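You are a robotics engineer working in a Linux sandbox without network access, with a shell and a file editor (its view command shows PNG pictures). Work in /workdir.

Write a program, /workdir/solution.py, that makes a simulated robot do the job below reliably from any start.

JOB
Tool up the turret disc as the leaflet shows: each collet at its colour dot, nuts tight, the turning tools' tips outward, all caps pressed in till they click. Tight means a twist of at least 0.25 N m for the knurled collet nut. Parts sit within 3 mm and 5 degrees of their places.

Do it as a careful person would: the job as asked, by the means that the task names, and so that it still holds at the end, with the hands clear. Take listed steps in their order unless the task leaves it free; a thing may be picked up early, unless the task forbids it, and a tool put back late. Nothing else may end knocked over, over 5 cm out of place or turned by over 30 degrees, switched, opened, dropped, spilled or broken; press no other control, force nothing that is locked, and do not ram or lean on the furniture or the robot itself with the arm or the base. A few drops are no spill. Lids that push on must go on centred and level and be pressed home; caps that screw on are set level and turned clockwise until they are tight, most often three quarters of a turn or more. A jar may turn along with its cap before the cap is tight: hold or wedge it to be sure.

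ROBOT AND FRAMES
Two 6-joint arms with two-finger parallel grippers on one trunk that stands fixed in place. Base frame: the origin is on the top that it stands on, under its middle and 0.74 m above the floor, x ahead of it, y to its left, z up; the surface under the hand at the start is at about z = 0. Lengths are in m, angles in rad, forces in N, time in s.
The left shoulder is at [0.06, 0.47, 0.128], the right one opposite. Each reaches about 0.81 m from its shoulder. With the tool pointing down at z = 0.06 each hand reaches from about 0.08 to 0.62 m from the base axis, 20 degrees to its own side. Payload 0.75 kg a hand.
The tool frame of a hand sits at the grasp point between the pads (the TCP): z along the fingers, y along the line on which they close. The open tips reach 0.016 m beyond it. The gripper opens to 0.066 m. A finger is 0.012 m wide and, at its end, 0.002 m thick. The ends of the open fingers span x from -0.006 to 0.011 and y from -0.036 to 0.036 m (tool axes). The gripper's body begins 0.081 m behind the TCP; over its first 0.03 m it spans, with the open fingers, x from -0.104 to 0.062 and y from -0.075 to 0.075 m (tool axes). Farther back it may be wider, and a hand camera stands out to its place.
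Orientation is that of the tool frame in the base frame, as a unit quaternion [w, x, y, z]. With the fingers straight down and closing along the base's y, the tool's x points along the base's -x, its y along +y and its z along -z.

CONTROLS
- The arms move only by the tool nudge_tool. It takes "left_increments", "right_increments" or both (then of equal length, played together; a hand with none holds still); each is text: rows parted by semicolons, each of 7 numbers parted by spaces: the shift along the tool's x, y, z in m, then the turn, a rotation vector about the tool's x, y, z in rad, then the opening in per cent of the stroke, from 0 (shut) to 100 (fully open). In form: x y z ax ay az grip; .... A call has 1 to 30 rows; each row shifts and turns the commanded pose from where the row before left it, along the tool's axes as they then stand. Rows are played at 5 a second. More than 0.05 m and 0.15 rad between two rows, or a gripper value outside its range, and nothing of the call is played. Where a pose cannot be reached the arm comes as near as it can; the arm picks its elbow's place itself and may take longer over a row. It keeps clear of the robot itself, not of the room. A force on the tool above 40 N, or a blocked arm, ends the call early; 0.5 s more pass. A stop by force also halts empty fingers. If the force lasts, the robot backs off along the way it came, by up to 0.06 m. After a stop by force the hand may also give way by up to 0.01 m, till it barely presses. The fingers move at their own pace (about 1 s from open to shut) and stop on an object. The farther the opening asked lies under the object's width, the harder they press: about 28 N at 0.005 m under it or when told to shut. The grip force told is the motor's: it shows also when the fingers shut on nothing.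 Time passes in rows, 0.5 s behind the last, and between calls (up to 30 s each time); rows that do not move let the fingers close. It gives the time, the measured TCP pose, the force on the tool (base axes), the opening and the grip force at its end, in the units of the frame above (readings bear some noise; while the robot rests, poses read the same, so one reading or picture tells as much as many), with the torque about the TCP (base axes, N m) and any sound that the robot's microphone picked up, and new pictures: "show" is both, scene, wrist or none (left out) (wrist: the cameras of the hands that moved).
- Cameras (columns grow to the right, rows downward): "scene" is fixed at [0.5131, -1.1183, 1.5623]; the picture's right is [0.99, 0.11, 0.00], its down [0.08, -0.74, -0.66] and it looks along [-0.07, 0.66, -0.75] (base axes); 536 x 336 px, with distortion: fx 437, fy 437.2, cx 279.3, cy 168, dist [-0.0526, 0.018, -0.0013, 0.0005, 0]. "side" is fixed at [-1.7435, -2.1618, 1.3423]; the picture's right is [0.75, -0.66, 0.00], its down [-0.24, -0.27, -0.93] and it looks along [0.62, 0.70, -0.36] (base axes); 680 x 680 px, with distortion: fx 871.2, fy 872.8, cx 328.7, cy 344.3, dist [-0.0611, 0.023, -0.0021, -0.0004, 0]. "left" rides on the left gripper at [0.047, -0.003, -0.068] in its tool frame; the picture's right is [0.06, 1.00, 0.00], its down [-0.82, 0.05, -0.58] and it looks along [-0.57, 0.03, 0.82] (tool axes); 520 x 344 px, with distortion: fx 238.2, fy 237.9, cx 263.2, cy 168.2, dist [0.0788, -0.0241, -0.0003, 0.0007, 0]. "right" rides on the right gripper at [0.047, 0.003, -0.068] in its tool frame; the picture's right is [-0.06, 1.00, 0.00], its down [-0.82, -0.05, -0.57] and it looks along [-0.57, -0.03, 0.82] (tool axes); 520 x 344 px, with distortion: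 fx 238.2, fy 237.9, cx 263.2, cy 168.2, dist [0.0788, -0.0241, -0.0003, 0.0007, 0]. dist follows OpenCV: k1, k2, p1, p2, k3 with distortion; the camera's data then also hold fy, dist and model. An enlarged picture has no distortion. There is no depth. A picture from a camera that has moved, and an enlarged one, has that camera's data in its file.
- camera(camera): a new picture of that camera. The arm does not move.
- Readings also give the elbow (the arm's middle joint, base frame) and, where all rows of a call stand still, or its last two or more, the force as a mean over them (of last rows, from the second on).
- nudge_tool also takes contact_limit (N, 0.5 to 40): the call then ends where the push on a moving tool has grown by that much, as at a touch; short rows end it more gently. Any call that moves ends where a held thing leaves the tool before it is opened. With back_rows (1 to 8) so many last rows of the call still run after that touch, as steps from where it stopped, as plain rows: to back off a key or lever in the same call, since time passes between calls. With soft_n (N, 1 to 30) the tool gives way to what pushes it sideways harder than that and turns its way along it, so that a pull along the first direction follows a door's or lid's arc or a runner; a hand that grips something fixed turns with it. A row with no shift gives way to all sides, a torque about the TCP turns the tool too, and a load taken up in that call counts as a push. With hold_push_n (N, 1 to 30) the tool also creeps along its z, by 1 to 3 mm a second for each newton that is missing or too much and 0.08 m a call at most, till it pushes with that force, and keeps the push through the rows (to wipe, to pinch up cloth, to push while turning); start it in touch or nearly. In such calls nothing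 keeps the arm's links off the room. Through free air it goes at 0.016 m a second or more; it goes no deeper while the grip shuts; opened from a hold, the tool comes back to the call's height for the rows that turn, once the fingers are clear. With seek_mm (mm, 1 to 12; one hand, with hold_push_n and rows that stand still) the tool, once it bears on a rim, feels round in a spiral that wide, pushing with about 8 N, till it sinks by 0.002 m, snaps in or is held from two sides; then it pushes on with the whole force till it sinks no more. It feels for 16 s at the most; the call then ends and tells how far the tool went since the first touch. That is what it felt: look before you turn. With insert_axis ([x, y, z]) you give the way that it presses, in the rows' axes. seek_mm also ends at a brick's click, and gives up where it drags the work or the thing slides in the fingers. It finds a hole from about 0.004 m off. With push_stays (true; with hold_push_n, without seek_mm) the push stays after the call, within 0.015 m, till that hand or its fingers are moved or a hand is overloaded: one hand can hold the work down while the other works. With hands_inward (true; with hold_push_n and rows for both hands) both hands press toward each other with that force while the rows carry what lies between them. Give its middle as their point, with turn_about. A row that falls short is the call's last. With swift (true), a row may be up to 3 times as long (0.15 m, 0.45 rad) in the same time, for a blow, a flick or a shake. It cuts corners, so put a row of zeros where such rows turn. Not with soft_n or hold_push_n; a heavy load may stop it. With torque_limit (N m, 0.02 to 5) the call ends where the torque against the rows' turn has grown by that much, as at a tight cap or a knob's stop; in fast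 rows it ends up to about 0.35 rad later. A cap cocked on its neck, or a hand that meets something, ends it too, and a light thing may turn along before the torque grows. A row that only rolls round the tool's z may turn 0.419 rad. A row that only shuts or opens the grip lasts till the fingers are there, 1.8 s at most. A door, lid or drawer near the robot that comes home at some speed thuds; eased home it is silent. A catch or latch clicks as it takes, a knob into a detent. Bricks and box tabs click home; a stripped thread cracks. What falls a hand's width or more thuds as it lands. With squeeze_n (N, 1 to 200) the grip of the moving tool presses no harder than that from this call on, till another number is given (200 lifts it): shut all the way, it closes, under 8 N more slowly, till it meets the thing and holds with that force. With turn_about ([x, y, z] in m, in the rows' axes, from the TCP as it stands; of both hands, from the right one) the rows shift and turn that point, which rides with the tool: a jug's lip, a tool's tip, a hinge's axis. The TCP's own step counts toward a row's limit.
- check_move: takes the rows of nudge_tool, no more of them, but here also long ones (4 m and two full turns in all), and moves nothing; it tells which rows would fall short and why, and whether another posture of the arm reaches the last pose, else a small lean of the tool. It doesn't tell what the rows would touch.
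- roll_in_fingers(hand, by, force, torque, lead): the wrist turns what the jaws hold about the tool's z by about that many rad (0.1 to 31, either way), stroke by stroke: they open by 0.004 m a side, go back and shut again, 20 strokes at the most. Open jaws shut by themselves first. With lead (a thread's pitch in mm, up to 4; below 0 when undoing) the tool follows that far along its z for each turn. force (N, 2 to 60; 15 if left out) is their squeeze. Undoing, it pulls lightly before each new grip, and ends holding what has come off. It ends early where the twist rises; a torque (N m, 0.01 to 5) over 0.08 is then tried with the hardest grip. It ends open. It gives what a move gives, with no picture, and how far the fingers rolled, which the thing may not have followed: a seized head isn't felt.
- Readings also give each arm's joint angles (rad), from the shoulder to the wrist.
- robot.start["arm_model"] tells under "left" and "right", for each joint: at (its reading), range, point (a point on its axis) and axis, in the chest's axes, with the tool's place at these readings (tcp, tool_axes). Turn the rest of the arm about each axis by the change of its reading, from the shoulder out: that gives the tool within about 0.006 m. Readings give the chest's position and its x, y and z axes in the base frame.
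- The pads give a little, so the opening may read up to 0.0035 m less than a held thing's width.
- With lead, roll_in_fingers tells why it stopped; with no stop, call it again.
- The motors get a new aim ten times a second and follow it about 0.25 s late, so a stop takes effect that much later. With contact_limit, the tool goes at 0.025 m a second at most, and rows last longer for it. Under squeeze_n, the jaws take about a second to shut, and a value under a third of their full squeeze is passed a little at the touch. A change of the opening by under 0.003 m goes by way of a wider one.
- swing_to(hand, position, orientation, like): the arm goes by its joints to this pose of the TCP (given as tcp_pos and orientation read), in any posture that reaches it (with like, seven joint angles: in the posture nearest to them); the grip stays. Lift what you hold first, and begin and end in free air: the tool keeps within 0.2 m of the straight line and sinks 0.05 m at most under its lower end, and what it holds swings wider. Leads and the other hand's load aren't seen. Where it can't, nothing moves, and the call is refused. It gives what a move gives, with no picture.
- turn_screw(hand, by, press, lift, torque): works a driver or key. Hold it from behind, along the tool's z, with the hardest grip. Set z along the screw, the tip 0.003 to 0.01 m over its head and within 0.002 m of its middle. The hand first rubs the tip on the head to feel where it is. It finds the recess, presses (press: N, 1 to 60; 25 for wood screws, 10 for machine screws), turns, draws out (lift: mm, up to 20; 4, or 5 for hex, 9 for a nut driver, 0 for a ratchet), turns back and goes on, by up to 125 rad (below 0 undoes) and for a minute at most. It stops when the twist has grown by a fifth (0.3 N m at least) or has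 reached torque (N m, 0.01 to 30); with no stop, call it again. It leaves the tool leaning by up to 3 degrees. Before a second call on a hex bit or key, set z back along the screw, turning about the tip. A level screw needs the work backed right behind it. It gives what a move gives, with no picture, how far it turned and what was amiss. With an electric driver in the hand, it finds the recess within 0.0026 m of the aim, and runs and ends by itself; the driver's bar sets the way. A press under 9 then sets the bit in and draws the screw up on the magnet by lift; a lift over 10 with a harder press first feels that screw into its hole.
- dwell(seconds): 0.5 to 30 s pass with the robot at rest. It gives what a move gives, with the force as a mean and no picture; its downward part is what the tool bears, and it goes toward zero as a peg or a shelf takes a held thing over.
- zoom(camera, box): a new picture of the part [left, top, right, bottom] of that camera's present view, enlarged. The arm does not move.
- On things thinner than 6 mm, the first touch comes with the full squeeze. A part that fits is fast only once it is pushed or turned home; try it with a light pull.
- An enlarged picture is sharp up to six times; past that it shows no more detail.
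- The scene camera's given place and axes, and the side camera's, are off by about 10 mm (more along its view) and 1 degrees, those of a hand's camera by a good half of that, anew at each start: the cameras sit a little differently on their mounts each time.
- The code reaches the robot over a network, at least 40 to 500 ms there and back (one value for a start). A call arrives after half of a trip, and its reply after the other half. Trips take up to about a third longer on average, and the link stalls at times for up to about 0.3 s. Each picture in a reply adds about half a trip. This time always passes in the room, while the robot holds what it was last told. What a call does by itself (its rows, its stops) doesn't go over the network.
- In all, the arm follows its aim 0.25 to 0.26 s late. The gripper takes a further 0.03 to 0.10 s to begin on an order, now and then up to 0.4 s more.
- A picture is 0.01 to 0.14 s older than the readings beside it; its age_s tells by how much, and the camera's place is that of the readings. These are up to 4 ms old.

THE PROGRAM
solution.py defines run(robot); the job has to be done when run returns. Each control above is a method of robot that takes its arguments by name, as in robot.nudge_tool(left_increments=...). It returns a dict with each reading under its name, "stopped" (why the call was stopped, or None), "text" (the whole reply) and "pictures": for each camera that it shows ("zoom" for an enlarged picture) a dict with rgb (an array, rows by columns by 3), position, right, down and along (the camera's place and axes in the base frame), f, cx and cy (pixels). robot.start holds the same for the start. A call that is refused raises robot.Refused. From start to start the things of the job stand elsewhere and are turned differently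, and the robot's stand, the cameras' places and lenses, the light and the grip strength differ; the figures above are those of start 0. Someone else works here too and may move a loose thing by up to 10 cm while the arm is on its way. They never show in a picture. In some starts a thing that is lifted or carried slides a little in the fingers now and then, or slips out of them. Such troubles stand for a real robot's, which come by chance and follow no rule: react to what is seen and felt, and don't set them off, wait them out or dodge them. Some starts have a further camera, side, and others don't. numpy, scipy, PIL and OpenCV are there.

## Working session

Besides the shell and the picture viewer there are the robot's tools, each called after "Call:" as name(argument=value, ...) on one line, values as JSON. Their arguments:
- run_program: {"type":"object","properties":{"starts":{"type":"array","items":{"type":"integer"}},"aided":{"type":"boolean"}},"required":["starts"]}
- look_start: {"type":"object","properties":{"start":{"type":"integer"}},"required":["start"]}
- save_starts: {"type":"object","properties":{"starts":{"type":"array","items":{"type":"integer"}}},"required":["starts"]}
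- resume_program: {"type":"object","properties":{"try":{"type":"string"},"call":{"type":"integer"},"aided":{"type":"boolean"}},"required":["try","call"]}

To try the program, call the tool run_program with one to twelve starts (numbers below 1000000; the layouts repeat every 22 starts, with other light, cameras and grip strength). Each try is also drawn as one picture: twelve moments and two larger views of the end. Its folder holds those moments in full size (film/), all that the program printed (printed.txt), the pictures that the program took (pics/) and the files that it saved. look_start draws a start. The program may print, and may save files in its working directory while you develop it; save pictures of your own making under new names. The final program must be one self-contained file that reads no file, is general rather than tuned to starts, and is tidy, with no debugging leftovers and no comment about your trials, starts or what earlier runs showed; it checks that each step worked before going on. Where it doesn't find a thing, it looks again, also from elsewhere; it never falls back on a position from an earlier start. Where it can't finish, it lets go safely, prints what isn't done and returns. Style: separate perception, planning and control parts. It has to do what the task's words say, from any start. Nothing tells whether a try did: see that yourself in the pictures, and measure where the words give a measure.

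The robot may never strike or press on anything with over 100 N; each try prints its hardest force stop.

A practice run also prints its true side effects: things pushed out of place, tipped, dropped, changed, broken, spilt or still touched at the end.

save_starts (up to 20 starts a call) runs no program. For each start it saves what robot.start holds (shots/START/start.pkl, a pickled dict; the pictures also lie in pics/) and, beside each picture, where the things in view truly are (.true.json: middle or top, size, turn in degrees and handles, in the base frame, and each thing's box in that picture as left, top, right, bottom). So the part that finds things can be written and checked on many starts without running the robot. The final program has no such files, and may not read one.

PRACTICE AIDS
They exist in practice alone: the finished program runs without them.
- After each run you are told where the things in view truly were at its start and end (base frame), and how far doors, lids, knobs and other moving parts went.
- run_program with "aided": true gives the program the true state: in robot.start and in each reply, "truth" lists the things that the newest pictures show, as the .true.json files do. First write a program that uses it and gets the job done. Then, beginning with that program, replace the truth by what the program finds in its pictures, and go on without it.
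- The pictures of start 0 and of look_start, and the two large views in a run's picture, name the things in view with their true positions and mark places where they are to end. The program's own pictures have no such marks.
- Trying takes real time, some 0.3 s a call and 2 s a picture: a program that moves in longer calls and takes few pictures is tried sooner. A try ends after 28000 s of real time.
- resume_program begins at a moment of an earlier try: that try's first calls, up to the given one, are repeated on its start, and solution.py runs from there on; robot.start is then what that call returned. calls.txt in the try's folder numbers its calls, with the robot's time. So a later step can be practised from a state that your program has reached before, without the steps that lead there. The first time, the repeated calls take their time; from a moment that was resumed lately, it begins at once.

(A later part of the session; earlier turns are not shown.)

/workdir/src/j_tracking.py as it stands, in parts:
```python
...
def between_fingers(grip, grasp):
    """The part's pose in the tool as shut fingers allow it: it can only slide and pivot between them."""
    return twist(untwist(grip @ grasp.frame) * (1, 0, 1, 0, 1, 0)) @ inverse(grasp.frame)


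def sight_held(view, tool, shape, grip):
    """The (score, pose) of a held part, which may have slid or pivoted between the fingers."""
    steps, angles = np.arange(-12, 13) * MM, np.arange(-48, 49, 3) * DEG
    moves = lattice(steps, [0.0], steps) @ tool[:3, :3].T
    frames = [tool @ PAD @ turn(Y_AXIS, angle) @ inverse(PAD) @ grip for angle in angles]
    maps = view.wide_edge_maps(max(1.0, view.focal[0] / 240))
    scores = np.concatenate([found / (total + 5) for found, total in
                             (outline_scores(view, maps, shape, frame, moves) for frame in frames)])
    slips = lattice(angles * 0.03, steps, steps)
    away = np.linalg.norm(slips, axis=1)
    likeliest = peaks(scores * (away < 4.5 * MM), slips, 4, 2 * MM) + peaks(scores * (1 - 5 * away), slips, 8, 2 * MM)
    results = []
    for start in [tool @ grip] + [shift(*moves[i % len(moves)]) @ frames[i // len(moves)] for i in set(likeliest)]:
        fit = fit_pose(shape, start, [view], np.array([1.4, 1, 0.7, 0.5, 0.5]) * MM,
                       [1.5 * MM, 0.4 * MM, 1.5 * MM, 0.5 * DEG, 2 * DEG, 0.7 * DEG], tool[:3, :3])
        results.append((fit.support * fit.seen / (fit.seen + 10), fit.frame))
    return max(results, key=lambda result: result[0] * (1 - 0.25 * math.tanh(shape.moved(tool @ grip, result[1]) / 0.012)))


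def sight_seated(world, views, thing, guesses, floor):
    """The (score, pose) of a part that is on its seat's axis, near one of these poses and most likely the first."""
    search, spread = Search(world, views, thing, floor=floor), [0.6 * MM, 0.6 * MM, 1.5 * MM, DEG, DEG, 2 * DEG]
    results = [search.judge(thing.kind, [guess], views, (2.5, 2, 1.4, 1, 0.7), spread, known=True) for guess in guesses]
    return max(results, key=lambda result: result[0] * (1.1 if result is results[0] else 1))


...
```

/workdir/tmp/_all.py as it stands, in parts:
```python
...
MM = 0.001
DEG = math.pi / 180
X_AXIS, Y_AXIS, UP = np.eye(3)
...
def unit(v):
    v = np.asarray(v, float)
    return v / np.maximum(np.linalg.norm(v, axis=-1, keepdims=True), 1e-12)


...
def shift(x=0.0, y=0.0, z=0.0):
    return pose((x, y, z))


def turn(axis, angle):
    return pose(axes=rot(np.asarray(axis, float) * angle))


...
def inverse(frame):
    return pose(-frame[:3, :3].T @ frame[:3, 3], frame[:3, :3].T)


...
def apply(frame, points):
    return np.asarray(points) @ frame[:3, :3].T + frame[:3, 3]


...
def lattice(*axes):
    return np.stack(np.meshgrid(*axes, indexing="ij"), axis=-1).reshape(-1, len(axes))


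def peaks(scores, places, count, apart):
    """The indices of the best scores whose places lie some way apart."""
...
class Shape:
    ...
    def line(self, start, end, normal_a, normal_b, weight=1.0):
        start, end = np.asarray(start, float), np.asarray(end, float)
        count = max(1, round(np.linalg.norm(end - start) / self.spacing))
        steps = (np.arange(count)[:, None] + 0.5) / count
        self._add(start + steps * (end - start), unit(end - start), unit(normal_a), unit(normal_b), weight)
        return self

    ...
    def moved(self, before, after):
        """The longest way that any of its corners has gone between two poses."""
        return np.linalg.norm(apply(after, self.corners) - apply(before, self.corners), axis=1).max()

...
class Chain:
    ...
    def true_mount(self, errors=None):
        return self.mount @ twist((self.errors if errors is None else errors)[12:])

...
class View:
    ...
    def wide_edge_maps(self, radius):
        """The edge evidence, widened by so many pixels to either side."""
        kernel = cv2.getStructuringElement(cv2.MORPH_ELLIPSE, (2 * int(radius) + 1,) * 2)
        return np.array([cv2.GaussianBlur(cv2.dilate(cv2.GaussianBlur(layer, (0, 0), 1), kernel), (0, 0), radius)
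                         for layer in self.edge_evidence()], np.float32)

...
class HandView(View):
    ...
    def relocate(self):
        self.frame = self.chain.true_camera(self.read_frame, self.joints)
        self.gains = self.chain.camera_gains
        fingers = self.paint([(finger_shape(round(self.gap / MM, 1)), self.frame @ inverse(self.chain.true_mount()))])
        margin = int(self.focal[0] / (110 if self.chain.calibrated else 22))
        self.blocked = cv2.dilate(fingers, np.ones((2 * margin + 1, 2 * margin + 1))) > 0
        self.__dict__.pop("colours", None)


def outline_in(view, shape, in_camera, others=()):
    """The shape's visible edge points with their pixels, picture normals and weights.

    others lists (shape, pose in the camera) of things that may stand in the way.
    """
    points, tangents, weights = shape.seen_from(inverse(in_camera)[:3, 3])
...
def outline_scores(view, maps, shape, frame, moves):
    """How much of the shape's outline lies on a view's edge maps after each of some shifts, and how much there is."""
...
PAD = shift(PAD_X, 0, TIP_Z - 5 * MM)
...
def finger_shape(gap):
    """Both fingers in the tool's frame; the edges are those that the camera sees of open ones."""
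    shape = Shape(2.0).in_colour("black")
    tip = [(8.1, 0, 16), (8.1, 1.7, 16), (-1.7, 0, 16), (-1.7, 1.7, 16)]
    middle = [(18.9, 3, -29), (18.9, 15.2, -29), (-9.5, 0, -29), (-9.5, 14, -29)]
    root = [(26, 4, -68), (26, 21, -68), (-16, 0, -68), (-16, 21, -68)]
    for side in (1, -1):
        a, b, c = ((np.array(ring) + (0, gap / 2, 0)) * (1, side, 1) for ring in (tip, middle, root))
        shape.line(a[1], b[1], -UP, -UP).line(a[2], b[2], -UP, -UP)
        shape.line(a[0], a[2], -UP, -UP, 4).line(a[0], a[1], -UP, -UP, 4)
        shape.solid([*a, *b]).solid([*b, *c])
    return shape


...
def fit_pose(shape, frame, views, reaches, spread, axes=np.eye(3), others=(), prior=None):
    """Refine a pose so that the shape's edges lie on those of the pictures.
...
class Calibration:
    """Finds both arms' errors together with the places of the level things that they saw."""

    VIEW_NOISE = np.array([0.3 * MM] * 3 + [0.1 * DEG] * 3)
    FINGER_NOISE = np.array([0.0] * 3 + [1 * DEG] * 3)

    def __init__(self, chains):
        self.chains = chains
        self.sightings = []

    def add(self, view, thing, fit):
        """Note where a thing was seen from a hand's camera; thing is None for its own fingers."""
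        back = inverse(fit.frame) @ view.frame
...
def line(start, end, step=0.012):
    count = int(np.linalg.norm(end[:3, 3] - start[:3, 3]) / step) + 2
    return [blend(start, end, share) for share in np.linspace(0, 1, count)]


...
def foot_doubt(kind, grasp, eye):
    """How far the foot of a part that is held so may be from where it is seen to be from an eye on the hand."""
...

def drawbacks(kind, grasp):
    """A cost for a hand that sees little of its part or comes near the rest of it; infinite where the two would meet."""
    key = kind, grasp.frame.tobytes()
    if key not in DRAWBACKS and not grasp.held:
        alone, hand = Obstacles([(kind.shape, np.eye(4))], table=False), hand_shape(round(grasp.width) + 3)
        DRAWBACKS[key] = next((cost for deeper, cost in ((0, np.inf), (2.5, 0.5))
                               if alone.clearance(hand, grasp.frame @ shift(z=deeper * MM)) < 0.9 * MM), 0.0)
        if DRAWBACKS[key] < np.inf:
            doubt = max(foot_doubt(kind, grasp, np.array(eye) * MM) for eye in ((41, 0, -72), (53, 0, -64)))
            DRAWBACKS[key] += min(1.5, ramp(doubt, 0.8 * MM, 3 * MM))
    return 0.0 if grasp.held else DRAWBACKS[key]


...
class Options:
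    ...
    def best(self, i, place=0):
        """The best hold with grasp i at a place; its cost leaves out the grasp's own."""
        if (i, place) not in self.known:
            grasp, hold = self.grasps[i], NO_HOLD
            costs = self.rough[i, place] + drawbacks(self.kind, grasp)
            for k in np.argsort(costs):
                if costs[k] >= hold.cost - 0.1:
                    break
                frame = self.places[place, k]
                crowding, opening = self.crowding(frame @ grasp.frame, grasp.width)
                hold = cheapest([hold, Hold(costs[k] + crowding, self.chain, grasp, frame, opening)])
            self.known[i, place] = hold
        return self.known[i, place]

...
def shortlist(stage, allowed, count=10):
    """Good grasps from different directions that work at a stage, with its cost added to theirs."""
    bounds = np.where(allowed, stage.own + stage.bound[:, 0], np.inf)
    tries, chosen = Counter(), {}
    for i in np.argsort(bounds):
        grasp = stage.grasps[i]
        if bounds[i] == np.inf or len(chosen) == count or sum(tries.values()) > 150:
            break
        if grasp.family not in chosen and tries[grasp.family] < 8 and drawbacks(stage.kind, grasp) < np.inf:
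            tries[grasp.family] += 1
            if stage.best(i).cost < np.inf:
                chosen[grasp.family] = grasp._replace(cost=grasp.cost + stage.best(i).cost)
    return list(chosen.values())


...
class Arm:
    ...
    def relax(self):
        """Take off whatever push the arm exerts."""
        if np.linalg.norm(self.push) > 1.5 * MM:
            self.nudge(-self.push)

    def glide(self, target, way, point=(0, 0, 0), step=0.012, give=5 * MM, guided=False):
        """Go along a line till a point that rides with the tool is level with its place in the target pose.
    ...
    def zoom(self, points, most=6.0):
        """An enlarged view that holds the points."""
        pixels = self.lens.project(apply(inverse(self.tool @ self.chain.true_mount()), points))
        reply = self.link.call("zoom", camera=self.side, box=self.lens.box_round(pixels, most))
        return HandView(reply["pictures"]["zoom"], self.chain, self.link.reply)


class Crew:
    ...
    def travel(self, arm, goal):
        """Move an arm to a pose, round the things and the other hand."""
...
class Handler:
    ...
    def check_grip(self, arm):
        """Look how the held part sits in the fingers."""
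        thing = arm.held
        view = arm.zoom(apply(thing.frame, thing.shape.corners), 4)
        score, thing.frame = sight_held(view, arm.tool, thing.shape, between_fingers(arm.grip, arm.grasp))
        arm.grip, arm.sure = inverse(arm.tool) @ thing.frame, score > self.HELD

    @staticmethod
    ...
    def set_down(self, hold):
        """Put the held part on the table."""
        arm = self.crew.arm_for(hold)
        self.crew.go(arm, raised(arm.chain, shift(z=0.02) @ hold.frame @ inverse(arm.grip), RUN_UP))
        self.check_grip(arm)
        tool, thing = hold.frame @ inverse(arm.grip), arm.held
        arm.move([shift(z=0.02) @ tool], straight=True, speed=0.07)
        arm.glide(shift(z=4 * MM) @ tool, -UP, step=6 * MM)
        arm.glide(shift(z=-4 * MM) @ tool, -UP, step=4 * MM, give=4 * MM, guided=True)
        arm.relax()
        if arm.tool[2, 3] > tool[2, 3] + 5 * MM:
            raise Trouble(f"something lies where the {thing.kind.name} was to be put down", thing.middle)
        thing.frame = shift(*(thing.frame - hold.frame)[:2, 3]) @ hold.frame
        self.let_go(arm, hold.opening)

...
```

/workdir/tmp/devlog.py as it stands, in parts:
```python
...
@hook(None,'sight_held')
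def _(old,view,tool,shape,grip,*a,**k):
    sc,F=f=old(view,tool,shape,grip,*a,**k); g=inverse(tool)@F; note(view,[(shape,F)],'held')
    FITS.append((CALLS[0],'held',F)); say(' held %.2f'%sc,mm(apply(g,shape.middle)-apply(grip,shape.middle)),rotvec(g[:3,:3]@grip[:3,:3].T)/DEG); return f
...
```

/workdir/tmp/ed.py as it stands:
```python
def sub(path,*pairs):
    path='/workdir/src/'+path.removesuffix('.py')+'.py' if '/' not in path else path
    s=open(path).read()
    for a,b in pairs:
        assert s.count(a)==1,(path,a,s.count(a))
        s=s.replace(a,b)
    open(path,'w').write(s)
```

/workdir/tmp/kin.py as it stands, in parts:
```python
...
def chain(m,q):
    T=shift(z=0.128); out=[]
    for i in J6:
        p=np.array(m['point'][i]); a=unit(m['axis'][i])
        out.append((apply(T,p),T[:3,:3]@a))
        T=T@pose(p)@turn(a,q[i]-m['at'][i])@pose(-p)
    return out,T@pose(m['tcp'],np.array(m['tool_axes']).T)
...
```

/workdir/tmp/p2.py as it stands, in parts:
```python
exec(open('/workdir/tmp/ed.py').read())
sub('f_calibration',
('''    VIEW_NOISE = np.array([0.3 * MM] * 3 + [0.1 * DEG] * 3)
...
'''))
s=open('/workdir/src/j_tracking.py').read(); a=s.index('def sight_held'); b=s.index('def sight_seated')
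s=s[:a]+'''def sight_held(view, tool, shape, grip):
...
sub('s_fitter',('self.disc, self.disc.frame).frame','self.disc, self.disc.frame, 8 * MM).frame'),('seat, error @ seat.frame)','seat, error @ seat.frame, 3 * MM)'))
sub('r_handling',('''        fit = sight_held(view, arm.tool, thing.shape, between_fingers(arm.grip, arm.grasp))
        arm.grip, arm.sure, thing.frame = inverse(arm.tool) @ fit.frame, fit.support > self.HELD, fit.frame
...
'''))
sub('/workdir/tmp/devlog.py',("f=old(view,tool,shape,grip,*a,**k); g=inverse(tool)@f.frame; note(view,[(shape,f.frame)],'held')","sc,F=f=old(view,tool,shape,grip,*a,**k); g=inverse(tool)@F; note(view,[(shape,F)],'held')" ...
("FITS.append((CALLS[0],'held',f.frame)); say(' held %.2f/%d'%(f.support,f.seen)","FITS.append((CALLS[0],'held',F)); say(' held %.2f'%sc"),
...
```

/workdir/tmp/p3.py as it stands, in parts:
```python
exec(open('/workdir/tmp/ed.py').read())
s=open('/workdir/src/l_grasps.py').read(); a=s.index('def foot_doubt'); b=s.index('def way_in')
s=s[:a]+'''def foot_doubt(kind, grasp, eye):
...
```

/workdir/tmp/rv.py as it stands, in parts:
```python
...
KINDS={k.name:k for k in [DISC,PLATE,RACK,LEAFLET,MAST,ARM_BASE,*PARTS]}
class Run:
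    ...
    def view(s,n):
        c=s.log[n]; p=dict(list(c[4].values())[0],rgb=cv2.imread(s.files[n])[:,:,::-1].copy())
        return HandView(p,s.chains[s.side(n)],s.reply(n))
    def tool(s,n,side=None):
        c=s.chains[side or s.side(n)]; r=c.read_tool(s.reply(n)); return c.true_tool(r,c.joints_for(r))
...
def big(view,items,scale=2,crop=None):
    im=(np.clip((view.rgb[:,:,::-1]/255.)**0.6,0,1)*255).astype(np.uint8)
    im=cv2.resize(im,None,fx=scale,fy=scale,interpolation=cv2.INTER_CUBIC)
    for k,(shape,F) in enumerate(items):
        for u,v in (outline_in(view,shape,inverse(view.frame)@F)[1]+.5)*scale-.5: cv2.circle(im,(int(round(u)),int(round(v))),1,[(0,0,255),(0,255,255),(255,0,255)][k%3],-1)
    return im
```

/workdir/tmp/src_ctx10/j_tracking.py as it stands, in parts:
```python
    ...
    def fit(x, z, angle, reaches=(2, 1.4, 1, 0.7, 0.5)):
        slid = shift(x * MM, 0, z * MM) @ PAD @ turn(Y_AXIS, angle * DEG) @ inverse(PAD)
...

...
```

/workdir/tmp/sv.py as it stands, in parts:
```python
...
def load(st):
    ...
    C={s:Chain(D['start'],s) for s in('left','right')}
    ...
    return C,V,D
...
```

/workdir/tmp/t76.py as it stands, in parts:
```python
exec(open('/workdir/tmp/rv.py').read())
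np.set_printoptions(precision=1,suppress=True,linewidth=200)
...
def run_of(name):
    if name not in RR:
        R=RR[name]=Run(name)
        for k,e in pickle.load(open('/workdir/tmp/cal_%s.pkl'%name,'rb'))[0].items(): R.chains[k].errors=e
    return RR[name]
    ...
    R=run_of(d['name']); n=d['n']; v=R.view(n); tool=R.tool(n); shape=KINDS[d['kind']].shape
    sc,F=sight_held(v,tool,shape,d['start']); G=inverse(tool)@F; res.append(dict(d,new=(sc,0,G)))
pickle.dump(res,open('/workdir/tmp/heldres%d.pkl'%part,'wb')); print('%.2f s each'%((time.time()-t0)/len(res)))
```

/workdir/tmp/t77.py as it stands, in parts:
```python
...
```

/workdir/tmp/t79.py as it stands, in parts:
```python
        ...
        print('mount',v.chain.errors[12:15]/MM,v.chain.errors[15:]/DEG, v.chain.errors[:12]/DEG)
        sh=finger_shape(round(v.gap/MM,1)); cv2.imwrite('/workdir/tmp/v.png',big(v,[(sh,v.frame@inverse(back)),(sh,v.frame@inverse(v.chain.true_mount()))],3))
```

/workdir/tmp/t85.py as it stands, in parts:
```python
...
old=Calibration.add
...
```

```bash
cd /workdir; cat > tmp/t87.py <<'E'
exec(open('/workdir/tmp/rv.py').read())
res={(d['name'][-3:],d['n']):d for i in(0,1) for d in pickle.load(open('/workdir/tmp/heldres%d.pkl'%i,'rb'))}
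ims=[]
for a in sys.argv[1:]:
    k,n=a.split(':'); n=int(n); d=res[k,n]; R=Run(d['name'])
    for s,e in pickle.load(open('/workdir/tmp/cal_%s.pkl'%d['name'],'rb'))[0].items(): R.chains[s].errors=e
    v=R.view(n); tool=R.tool(n); sh=KINDS[d['kind']].shape
    im=big(v,[(sh,tool@d['start']),(sh,tool@d['new'][2])],1.25)
    cs,_=cv2.findContours(v.blocked.astype(np.uint8),cv2.RETR_LIST,cv2.CHAIN_APPROX_SIMPLE); cv2.polylines(im,[(c*1.25).astype(np.int32) for c in cs],True,(255,128,0),1)
    cv2.putText(im,a+' %.2f'%d['new'][0],(4,16),0,.55,(0,0,255),2); ims.append(im)
h=max(i.shape[0] for i in ims); w=max(i.shape[1] for i in ims); ims=[np.pad(i,((0,h-i.shape[0]),(0,w-i.shape[1]),(0,0))) for i in ims]
while len(ims)%3: ims.append(ims[0]*0)
cv2.imwrite('/workdir/tmp/v.png',np.vstack([np.hstack(ims[i:i+3]) for i in range(0,len(ims),3)]))
E
python tmp/t87.py 144:318 134:784 134:837 139:699 139:738 139:1391 143:754 143:788 142:718
```

```text
(no output)
```

View /workdir/tmp/v.png

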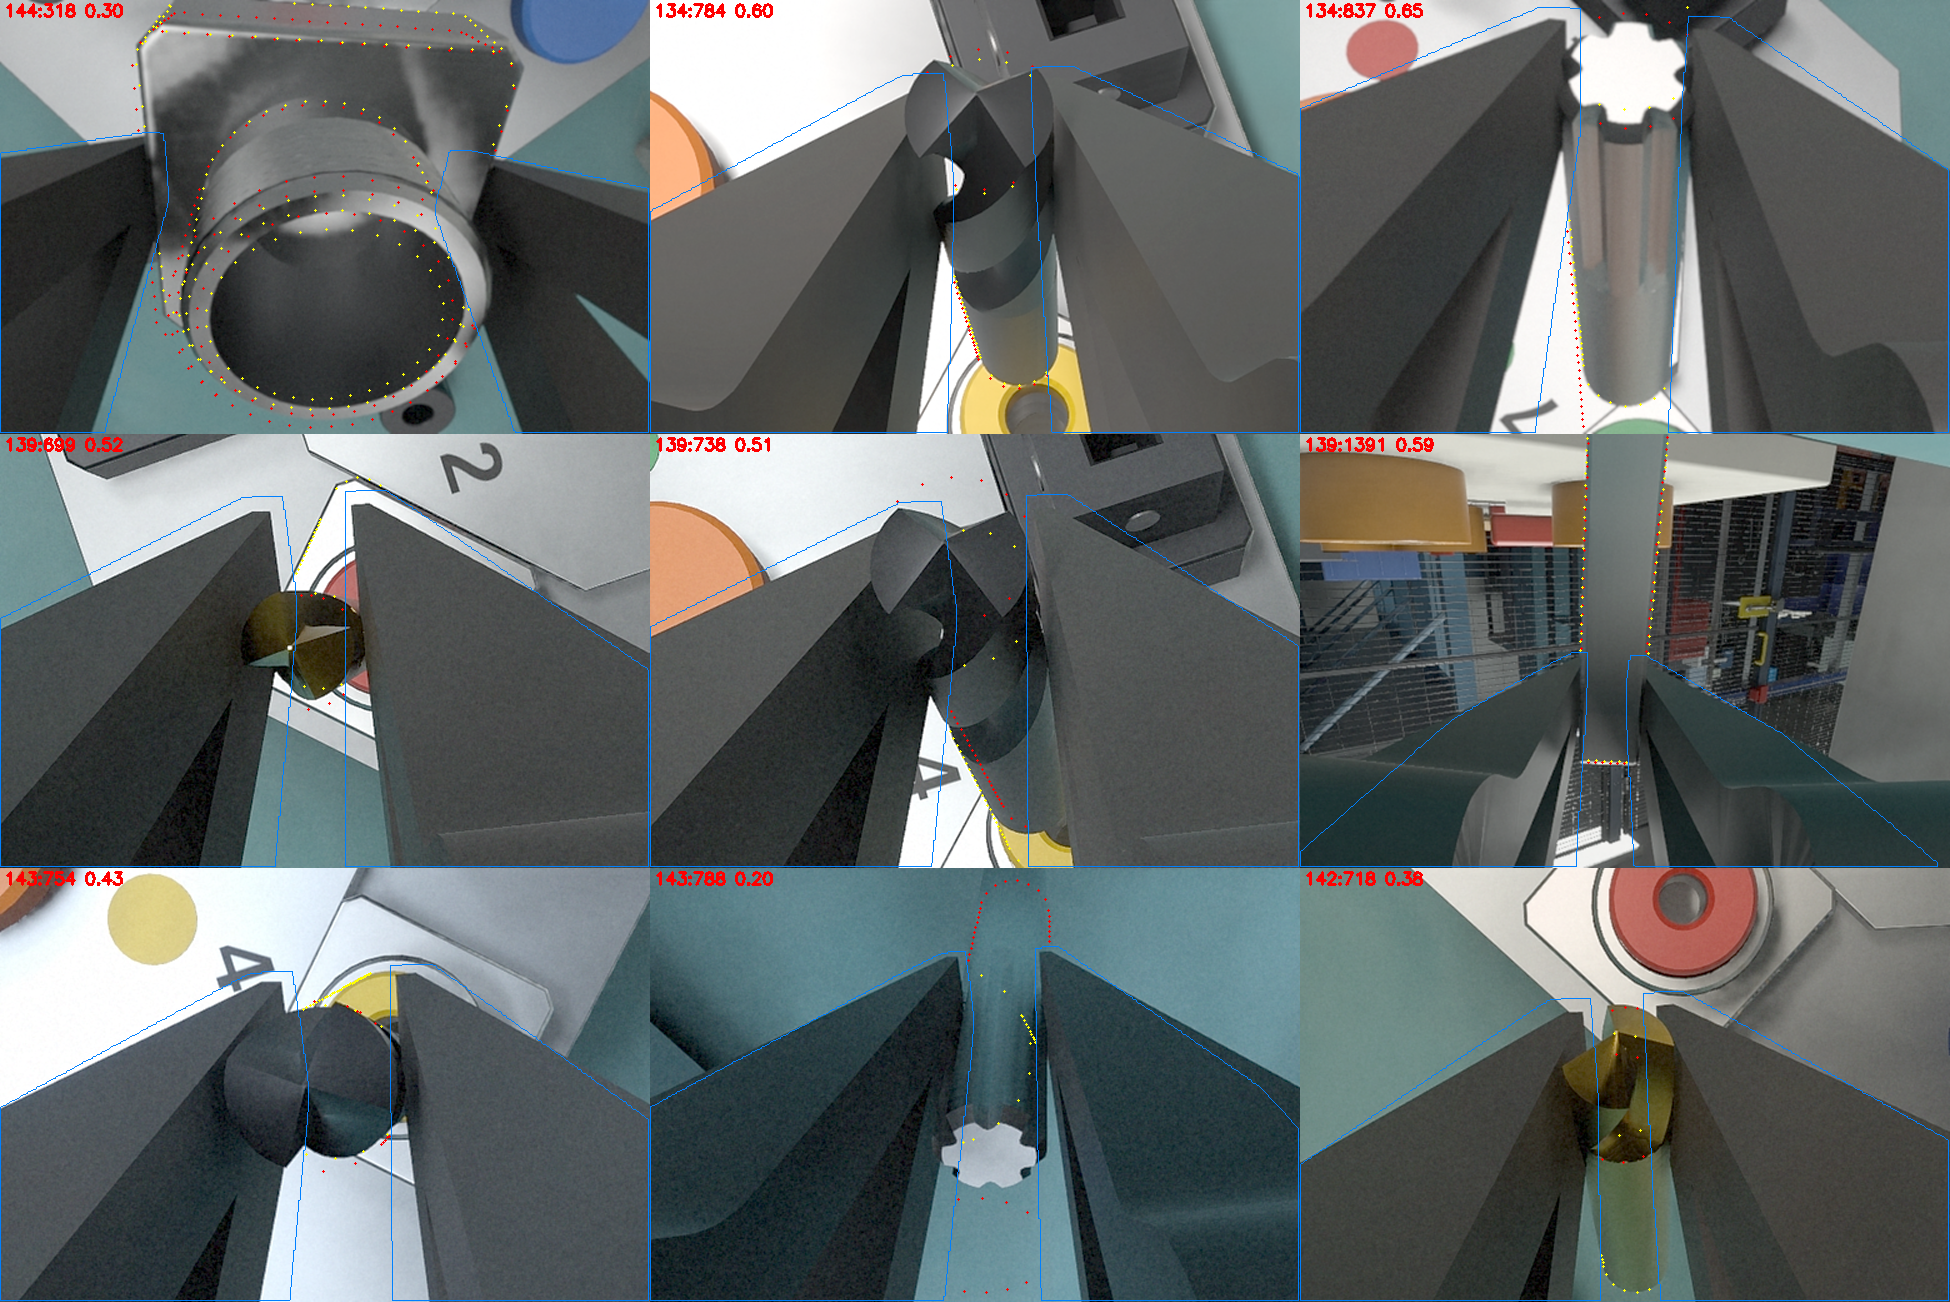

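```bash
cd /workdir; cat > tmp/p4.py <<'E'
exec(open('/workdir/tmp/ed.py').read())
sub('f_calibration',('FINGER_NOISE = np.array([0.0] * 3 + [1 * DEG] * 3)','FINGER_NOISE = np.array([0, 0, 0, 0, 1 * DEG, 0])'))
sub('d_catalogue',('.line(a[2], b[2], -UP, -UP)','.line(a[2], 1.4 * b[2] - 0.4 * a[2], -UP, -UP)'))
sub('l_grasps',('def drawbacks(kind, grasp):','def drawbacks(chain, kind, grasp):'),
('key = kind, grasp.frame.tobytes()','key = chain, kind, grasp.frame.tobytes()'),
('''            doubt = max(foot_doubt(kind, grasp, np.array(eye) * MM) for eye in ((41, 0, -72), (53, 0, -64)))
''','''            doubt = max(foot_doubt(kind, grasp, apply(chain.true_mount(), (0, down, 0))) for down in (-5 * MM, 5 * MM))
'''),
('drawbacks(self.kind, grasp)','drawbacks(self.chain, self.kind, grasp)'),('drawbacks(stage.kind, grasp)','drawbacks(stage.chain, stage.kind, grasp)'))
sub('c_view',('''        self.__dict__.pop("colours", None)
''','''        self.__dict__.pop("colours", None)

    def on_hand(self):
        """The same view, placed in the tool's frame."""
        view = copy.copy(self)
        view.frame = self.chain.true_mount()
        return view
'''))
s=open('/workdir/src/j_tracking.py').read(); a=s.index('def sight_held'); b=s.index('def sight_seated')
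s=s[:a]+'''def sight_held(views, shape, grip):
    """The score of a held part, and its pose in the tool, allowing that it has slid or pivoted between the fingers."""
    views = [view.on_hand() for view in views]
    steps, angles = np.arange(-14, 15) * MM, np.arange(-48, 49, 3) * DEG
    moves, slips = lattice(steps, [0.0], steps), lattice(angles * 0.03, steps, steps)
    frames = [PAD @ turn(Y_AXIS, angle) @ inverse(PAD) @ grip for angle in angles]
    scores, away = 0.0, np.linalg.norm(slips, axis=1)
    for view in views:
        maps = view.wide_edge_maps(max(1.0, view.focal[0] / 240))
        scores += np.concatenate([found / (total + 10) for found, total in
                                  (outline_scores(view, maps, shape, frame, moves) for frame in frames)])
    likeliest = peaks(scores * (away < 4.5 * MM), slips, 4, 2 * MM) + peaks(scores * (1 - 5 * away), slips, 8, 2 * MM)
    fits = [fit_pose(shape, start, views, np.array([1.4, 1, 0.7, 0.5, 0.5]) * MM,
                     [1.5 * MM, 0.5 * MM, 1.5 * MM, 0.5 * DEG, 2 * DEG, 0.7 * DEG])
            for start in [grip] + [shift(*moves[i % len(moves)]) @ frames[i // len(moves)] for i in set(likeliest)]]
    best = max(fits, key=lambda fit: fit.seen * (fit.support - 0.25)
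               - (5 * len(views) + 0.05 * fit.seen) * math.tanh(shape.moved(grip, fit.frame) / (8 * MM)))
    return best.support * best.seen / (best.seen + 10 * len(views)), best.frame


'''+s[b:]
open('/workdir/src/j_tracking.py','w').write(s)
sub('r_handling',('''        thing = arm.held
        view = arm.zoom(apply(thing.frame, thing.shape.corners), 4)
        score, thing.frame = sight_held(view, arm.tool, thing.shape, between_fingers(arm.grip, arm.grasp))
        arm.grip, arm.sure = inverse(arm.tool) @ thing.frame, score > self.HELD
''','''        thing, known, start = arm.held, between_fingers(arm.grip, arm.grasp), arm.tool
        views = [arm.zoom(apply(thing.frame, thing.shape.corners), 4)]
        score, grip = sight_held(views, thing.shape, known)
        if score < self.HELD or thing.shape.moved(known, grip) > 4 * MM:
            self.crew.travel(arm, shift(*unit(arm.chain.shoulder - start[:3, 3]) * (0.035, 0.035, 0) + 0.025 * UP) @ start)
            views.append(arm.zoom(apply(thing.frame, thing.shape.corners), 2.5))
            score, grip = sight_held(views, thing.shape, known)
            self.crew.travel(arm, start)
        arm.grip, arm.sure, thing.frame = grip, score > self.HELD, arm.tool @ grip
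'''),('"""Look how the held part sits in the fingers."""','"""Look how the held part sits in the fingers; in doubt, against a second background too."""'),
('''        arm.glide(shift(z=4 * MM) @ tool, -UP, step=6 * MM)
        arm.glide(shift(z=-4 * MM) @ tool, -UP, step=4 * MM, give=4 * MM, guided=True)
        arm.relax()
        if arm.tool[2, 3] > tool[2, 3] + 5 * MM:
''','''        if arm.glide(shift(z=4 * MM) @ tool, -UP, step=6 * MM):
            arm.glide(shift(z=-(4 if arm.sure else 12) * MM) @ tool, -UP, step=4 * MM, give=4 * MM, guided=True)
        arm.relax()
        if arm.sure and arm.tool[2, 3] > tool[2, 3] + 8 * MM:
'''))
sub('/workdir/tmp/devlog.py',("def _(old,view,tool,shape,grip,*a,**k):\n    sc,F=f=old(view,tool,shape,grip,*a,**k); g=inverse(tool)@F;","def _(old,views,shape,grip):\n    sc,g=f=old(views,shape,grip); view=views[-1]; F=view.frame@inverse(view.chain.true_mount())@g;"))
sub('/workdir/tmp/t76.py',("sc,F=sight_held(v,tool,shape,d['start']); G=inverse(tool)@F;","sc,G=sight_held([v],shape,d['start']);"))
E
python tmp/p4.py; tmp/mk.sh | grep -v "unused local"; (python tmp/t85.py 037_start139 037_start140 037_start141 037_start142 035_start134 035_start138 > tmp/o1.txt 2>&1 &  python tmp/t85.py 037_start143 037_start144 037_start145 037_start146 035_start136 035_start137 > tmp/o2.txt 2>&1; wait); cat tmp/o1.txt tmp/o2.txt | cut -c1-150;  python tmp/t76.py 0 & python tmp/t76.py 1; wait; python tmp/t77.py 4 | grep -v ^140
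```

```text
2879 solution.py
unknown attrs: ['neighbors']
unused: ['__str__']
139   fingers l 0.88   fingers r 0.91 {'left': [3, 2, 0, 4, 1, 1, 0, 3], 'right': [41, 4, 2, 0, 1, 2, 1, 0]} [array([-0. , -0.2,  0.3]), array([ 0.4, 
140   fingers l 0.78   fingers r 0.88 {'left': [2, 0, 0, 4, 1, 1, 1, 1, 2], 'right': [4, 2, 2, 4, 4, 5, 1, 2]} [array([-0.2,  0.2, -0.1]), array([ 0.3
141   fingers l 0.85   fingers r 0.93 {'left': [2, 7, 2, 1, 1, 2, 0, 0, 2, 1], 'right': [1, 1, 1, 6, 1, 1, 0, 2]} [array([0.2, 0.4, 0.1]), array([-0.1
142   fingers l 0.87   fingers r 0.86 {'left': [0, 0, 0, 3, 0, 0, 0, 1, 1, 1], 'right': [0, 1, 5, 2, 0, 0]} [array([-0. , -0.1, -0.2]), array([0.4, 0.
134   fingers l 0.80   fingers r 0.92 {'left': [8, 2, 9, 4, 3, 7, 3, 2], 'right': [3, 1, 9, 2, 0, 3, 0, 1, 2, 1]} [array([ 0.5,  0.1, -0.1]), array([0
138   fingers l 0.87   fingers r 0.94 {'left': [4, 3, 5, 3, 3, 17, 0, 2], 'right': [0, 1, 0, 3, 1, 0, 2, 0, 1, 2]} [array([ 0.5,  0.1, -0. ]), array([
143   fingers l 0.87   fingers r 0.91 {'left': [3, 2, 4, 9, 6, 4, 9, 3, 3], 'right': [29, 1, 2, 0, 1, 3, 3]} [array([ 0. ,  0.1, -0.4]), array([-0.1, 
144   fingers l 0.80   fingers r 0.80 {'left': [17, 1, 2, 0, 0, 3, 0], 'right': [0, 1, 2, 0, 1, 1, 2, 0, 1]} [array([0. , 0.2, 0.1]), array([-0.3,  0.
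145   fingers l 0.85   fingers r 0.85 {'left': [4, 4, 23, 4, 15, 5, 1, 2, 5], 'right': [0, 2, 2, 0, 0, 1, 3]} [array([1.2, 0.6, 0.2]), array([-0. ,  0
146   fingers l 0.88   fingers r 0.90 {'left': [4, 2, 2, 5, 2, 0, 4, 0], 'right': [24, 0, 2, 4, 1, 0, 0, 0, 0, 0]} [array([-0.1,  0.1,  0.2]), array([
136   fingers l 0.85   fingers r 0.93 {'left': [2, 0, 0, 4, 0, 0, 0, 1, 2, 1], 'right': [6, 7, 4, 3, 2, 2, 2, 3]} [array([0.4, 0.2, 0.1]), array([ 0.2
137   fingers l 0.85   fingers r 0.94 {'left': [1, 11, 0, 1, 3, 6, 2, 4, 0], 'right': [3, 1, 1, 1, 0, 1, 2, 3, 0, 2, 4]} [array([-0.7, -0.3,  0.5]), a
0.29 s each
0.30 s each
mean old 0.536 new 0.549 low old 45 new 33 299
134 681 spot drill 0.22/4 -> 0.10/0 [ 0.2 -0.   2.  -0.1] [-0.   0.1  0.   0. ] foot [-0.1  0.1 -1.9]
134 837 reamer 0.46/38 -> 0.60/0 [ 0.  -0.6 -0.  -0. ] [-0.1  0.1 -1.9  9.1] foot [ 5.1 -0.6  7.8]
134 839 reamer 0.44/44 -> 0.60/0 [ 0.5 -0.4 -0.3  0.7] [-1.2 -0.2  0.5  8.5] foot [ 2.8 -0.9  9.2]
134 856 reamer 0.44/43 -> 0.67/0 [-1.5 -0.2 -0.  -0.1] [-2.6 -0.4  3.4  7.2] foot [ 3.  -1.2 11.1]
134 874 reamer 0.66/36 -> 0.66/0 [ 0.  -0.4 -0.  -0. ] [-4.3  0.   2.   2.7] foot [-2.7  0.1  4.7]
134 876 reamer 0.57/40 -> 0.66/0 [ 0.3 -0.3 -2.7  0.3] [-3.2 -0.   1.3  2.4] foot [-2.2  0.2  6.1]
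136 657 twist drill 0.24/6 -> 0.15/0 [ 1.5 -0.  -0.2  0.1] [ 0.2  0.4  0.  -0.2] foot [-1.5  0.2  0.1]
139 671 spot drill 0.38/10 -> 0.44/0 [-0.2  0.4 -2.   0.2] [-0.8  0.2  1.9  8.5] foot [ 6.  -0.2  7.5]
139 699 spot drill 0.41/11 -> 0.48/0 [-0.7  0.3  1.7  0.6] [-0.2  0.1  5.1 14.6] foot [11.4 -0.3  8.8]
139 763 twist drill 0.46/30 -> 0.35/0 [ 1.4  0.1 -0.1  1.2] [ 1.2 -0.3 -0.8  1.4] foot [-0.1 -0.6 -0.6]
139 817 twist drill 0.61/31 -> 0.45/0 [-1.9  0.1  1.5  3.8] [-0.5 -0.  -2.6  4.5] foot [ 1.8  0.3 -3.6]
139 869 reamer 0.36/35 -> 0.35/0 [ 0.1  0.1 -2.1  0.2] [ 0.2 -0.6 -2.  -0.4] foot [-0.3 -0.7  0.1]
139 1350 threading tool 0.42/168 -> 0.30/0 [0.1 0.4 0.7 1.5] [ 0.1 -0.2 -0.3  1.5] foot [-0.  -1.5 -0.9]
142 634 spot drill 0.27/7 -> 0.17/0 [ 0.5  1.5  0.4 -0.4] [ 0.  -0.   0.1 -0. ] foot [-0.2 -1.5 -0.1]
142 667 spot drill 0.54/37 -> 0.30/0 [ 0.   0.8 -0.   0. ] [ 0.1  0.1  0.  -0.3] foot [-0.1 -0.4 -0.1]
142 671 spot drill 0.44/29 -> 0.13/0 [-0.2  0.6 -1.9 -0.4] [0.1 0.1 0.1 0.3] foot [ 0.9 -0.6  2.3]
142 685 spot drill 0.50/33 -> 0.19/0 [1.4 0.8 0.  0.1] [-0.4  0.  -0.1 -0.7] foot [-2.5 -0.7 -0.4]
142 718 spot drill 0.44/38 -> 0.27/0 [ 0.   2.   0.1 -0.8] [0.2 0.1 0.1 0.1] foot [ 0.9 -1.9  0.3]
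142 735 spot drill 0.25/5 -> 0.25/0 [ 1.9  0.1  0.5 -0.4] [0.2 0.1 0.  0.9] foot [-0.6 -0.1  0. ]
142 752 spot drill 0.46/25 -> 0.28/0 [0.1 2.3 0.3 0.1] [-1.7  0.1 -1.   0.1] foot [-1.9 -2.  -1.2]
143 754 twist drill 0.49/17 -> 0.42/0 [ 0.5 -1.   0.4 -0.7] [-2.8 -0.3  8.8  6.4] foot [ 3.   1.  11.6]
143 788 reamer 0.20/41 -> 0.07/0 [ 0.  -0.4  8.8  0. ] [0.  0.1 0.1 0.1] foot [ 0.   0.9 -8.7]
144 318 collet holder 0.19/176 -> 0.28/0 [ 0.2  1.8  0.5 -0.4] [1.2 0.5 2.4 6.4] foot [ 5.9 -1.   1.8]
144 336 collet holder 0.27/176 -> 0.26/0 [-0.2  2.1  0.3 -0.7] [ -2.8   0.2   0.  -12.1] foot [-10.8  -1.9  -1.5]
144 352 collet holder 0.28/176 -> 0.25/0 [-0.1  2.  -0.7 -0.3] [0.8 0.3 1.6 8.7] foot [ 7.5 -1.8  2.1]
144 367 collet holder 0.22/179 -> 0.22/0 [-0.4  2.1  0.6 -0.5] [-1.1  0.3  0.2 -3.6] foot [-2.8 -1.9 -0.6]
144 385 collet holder 0.23/178 -> 0.23/0 [-0.1  2.1  0.3 -0.1] [-1.3  0.1  0.9 -3.6] foot [-3.7 -1.8  0.4]
144 400 collet holder 0.34/179 -> 0.26/0 [-0.1  2.4 -0.8 -0.9] [1.3 0.3 1.4 9.5] foot [ 9.1 -2.5  2.2]
144 418 collet holder 0.21/185 -> 0.18/0 [ 0.1 -0.  -0.7 -0.1] [-0.2  0.4  0.1 -0.7] foot [-0.7  0.3  0.8]
144 436 collet holder 0.18/177 -> 0.27/0 [ 0.1  1.8  0.4 -0.1] [ 2.2  0.4  9.4 13.1] foot [11.4 -1.4  8.9]
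144 453 collet holder 0.24/122 -> 0.22/0 [-0.   0.4 -0.  -0. ] [ 0.9  0.1 -2.1  5.6] foot [ 4.4 -0.3 -1.4]
144 455 collet holder 0.20/119 -> 0.27/0 [ 1.2  0.2 -1.6  0.6] [-0.2  0.4 10.5  5.9] foot [ 1.9  0.3 12.8]
144 468 collet holder 0.19/131 -> 0.19/0 [-0.5 -0.4  1.  -0.6] [-0.   0.2 -4.3  3. ] foot [ 2.5  0.6 -4.8]
144 481 collet holder 0.22/109 -> 0.25/0 [ 0.4 -0.3 -3.6 -0.5] [-2.6  0.2  9.  -2.7] foot [-4.4  0.6 12.1]
144 491 collet holder 0.24/127 -> 0.22/0 [-0.  -0.3 -0.  -0. ] [-1.8  0.2  1.3  0.4] foot [-1.6  0.5  1.3]
144 493 collet holder 0.19/151 -> 0.16/0 [ 0.  -0.2 -0.2 -0.2] [-0.5  0.1  0.3 -0.3] foot [-0.5  0.3  0.5]
144 517 collet holder 0.09/173 -> 0.27/0 [-0.2  1.2 -0.  -0. ] [ 8.8  0.3 11.4 34.6] foot [27.5 -1.1  7.1]
144 528 collet holder 0.10/181 -> 0.23/0 [-0.5  0.1  0.7 -0. ] [ -3.1   0.    0.8 -39.6] foot [-22.3  -0.1  -8.8]
144 541 collet holder 0.12/192 -> 0.18/0 [-0.2 -0.2  0.6 -0.1] [  2.7  -0.   11.8 -35.2] foot [-15.9   0.    6.6]
144 551 collet holder 0.14/163 -> 0.33/0 [-0.6 -1.6 -4.  -1.4] [10.3  0.5 12.6 33.9] foot [29.6  1.8  9.9]
144 561 collet holder 0.26/121 -> 0.21/0 [-0.   1.3 -0.   0. ] [-0.2 -0.1  0.1 -0.2] foot [-0.3 -1.3  0.1]
144 564 collet holder 0.27/124 -> 0.31/0 [ 1.2  1.3 -0.7  0.3] [ 3.6 -0.1  6.2 15.9] foot [ 7.8 -1.6  2.6]
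```

```bash
cd /workdir; ls; wc -l src/*.py; ls runs | tail -20; cat tmp/mk.sh
```

```text
__pycache__
pics
runs
shots
solution.py
src
start0
tmp
   296 src/a_geometry.py
   122 src/b_kinematics.py
   219 src/c_view.py
   240 src/d_catalogue.py
    45 src/e_fitting.py
    57 src/f_calibration.py
    79 src/g_world.py
   183 src/h_search.py
    55 src/i_survey.py
    61 src/j_tracking.py
   102 src/k_clearance.py
   237 src/l_grasps.py
    85 src/m_lookout.py
   215 src/n_routes.py
    32 src/o_strokes.py
   240 src/p_arm.py
   148 src/q_scout.py
   115 src/r_handling.py
   193 src/s_fitter.py
   117 src/t_job.py
  2841 total
030_start134
031_start134
031_start136
032_start134
033_start134
033_start136
034_start134
035_start134
035_start136
035_start137
035_start138
036_start118
037_start139
037_start140
037_start141
037_start142
037_start143
037_start144
037_start145
037_start146
#!/bin/bash
# usage: mk.sh [extra.py]  -> solution.py = src/*.py (+ extra)
cd /workdir; python - "$@" <<'P'
import glob,sys
parts=[open(f).read().strip('\n') for f in sorted(glob.glob('src/*.py'))+sys.argv[1:]]
open('solution.py','w').write('\n\n\n'.join(parts)+'\n')
P
python -m py_compile solution.py && wc -l solution.py; [ $# -gt 0 ] || python tmp/lint.py -u
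```

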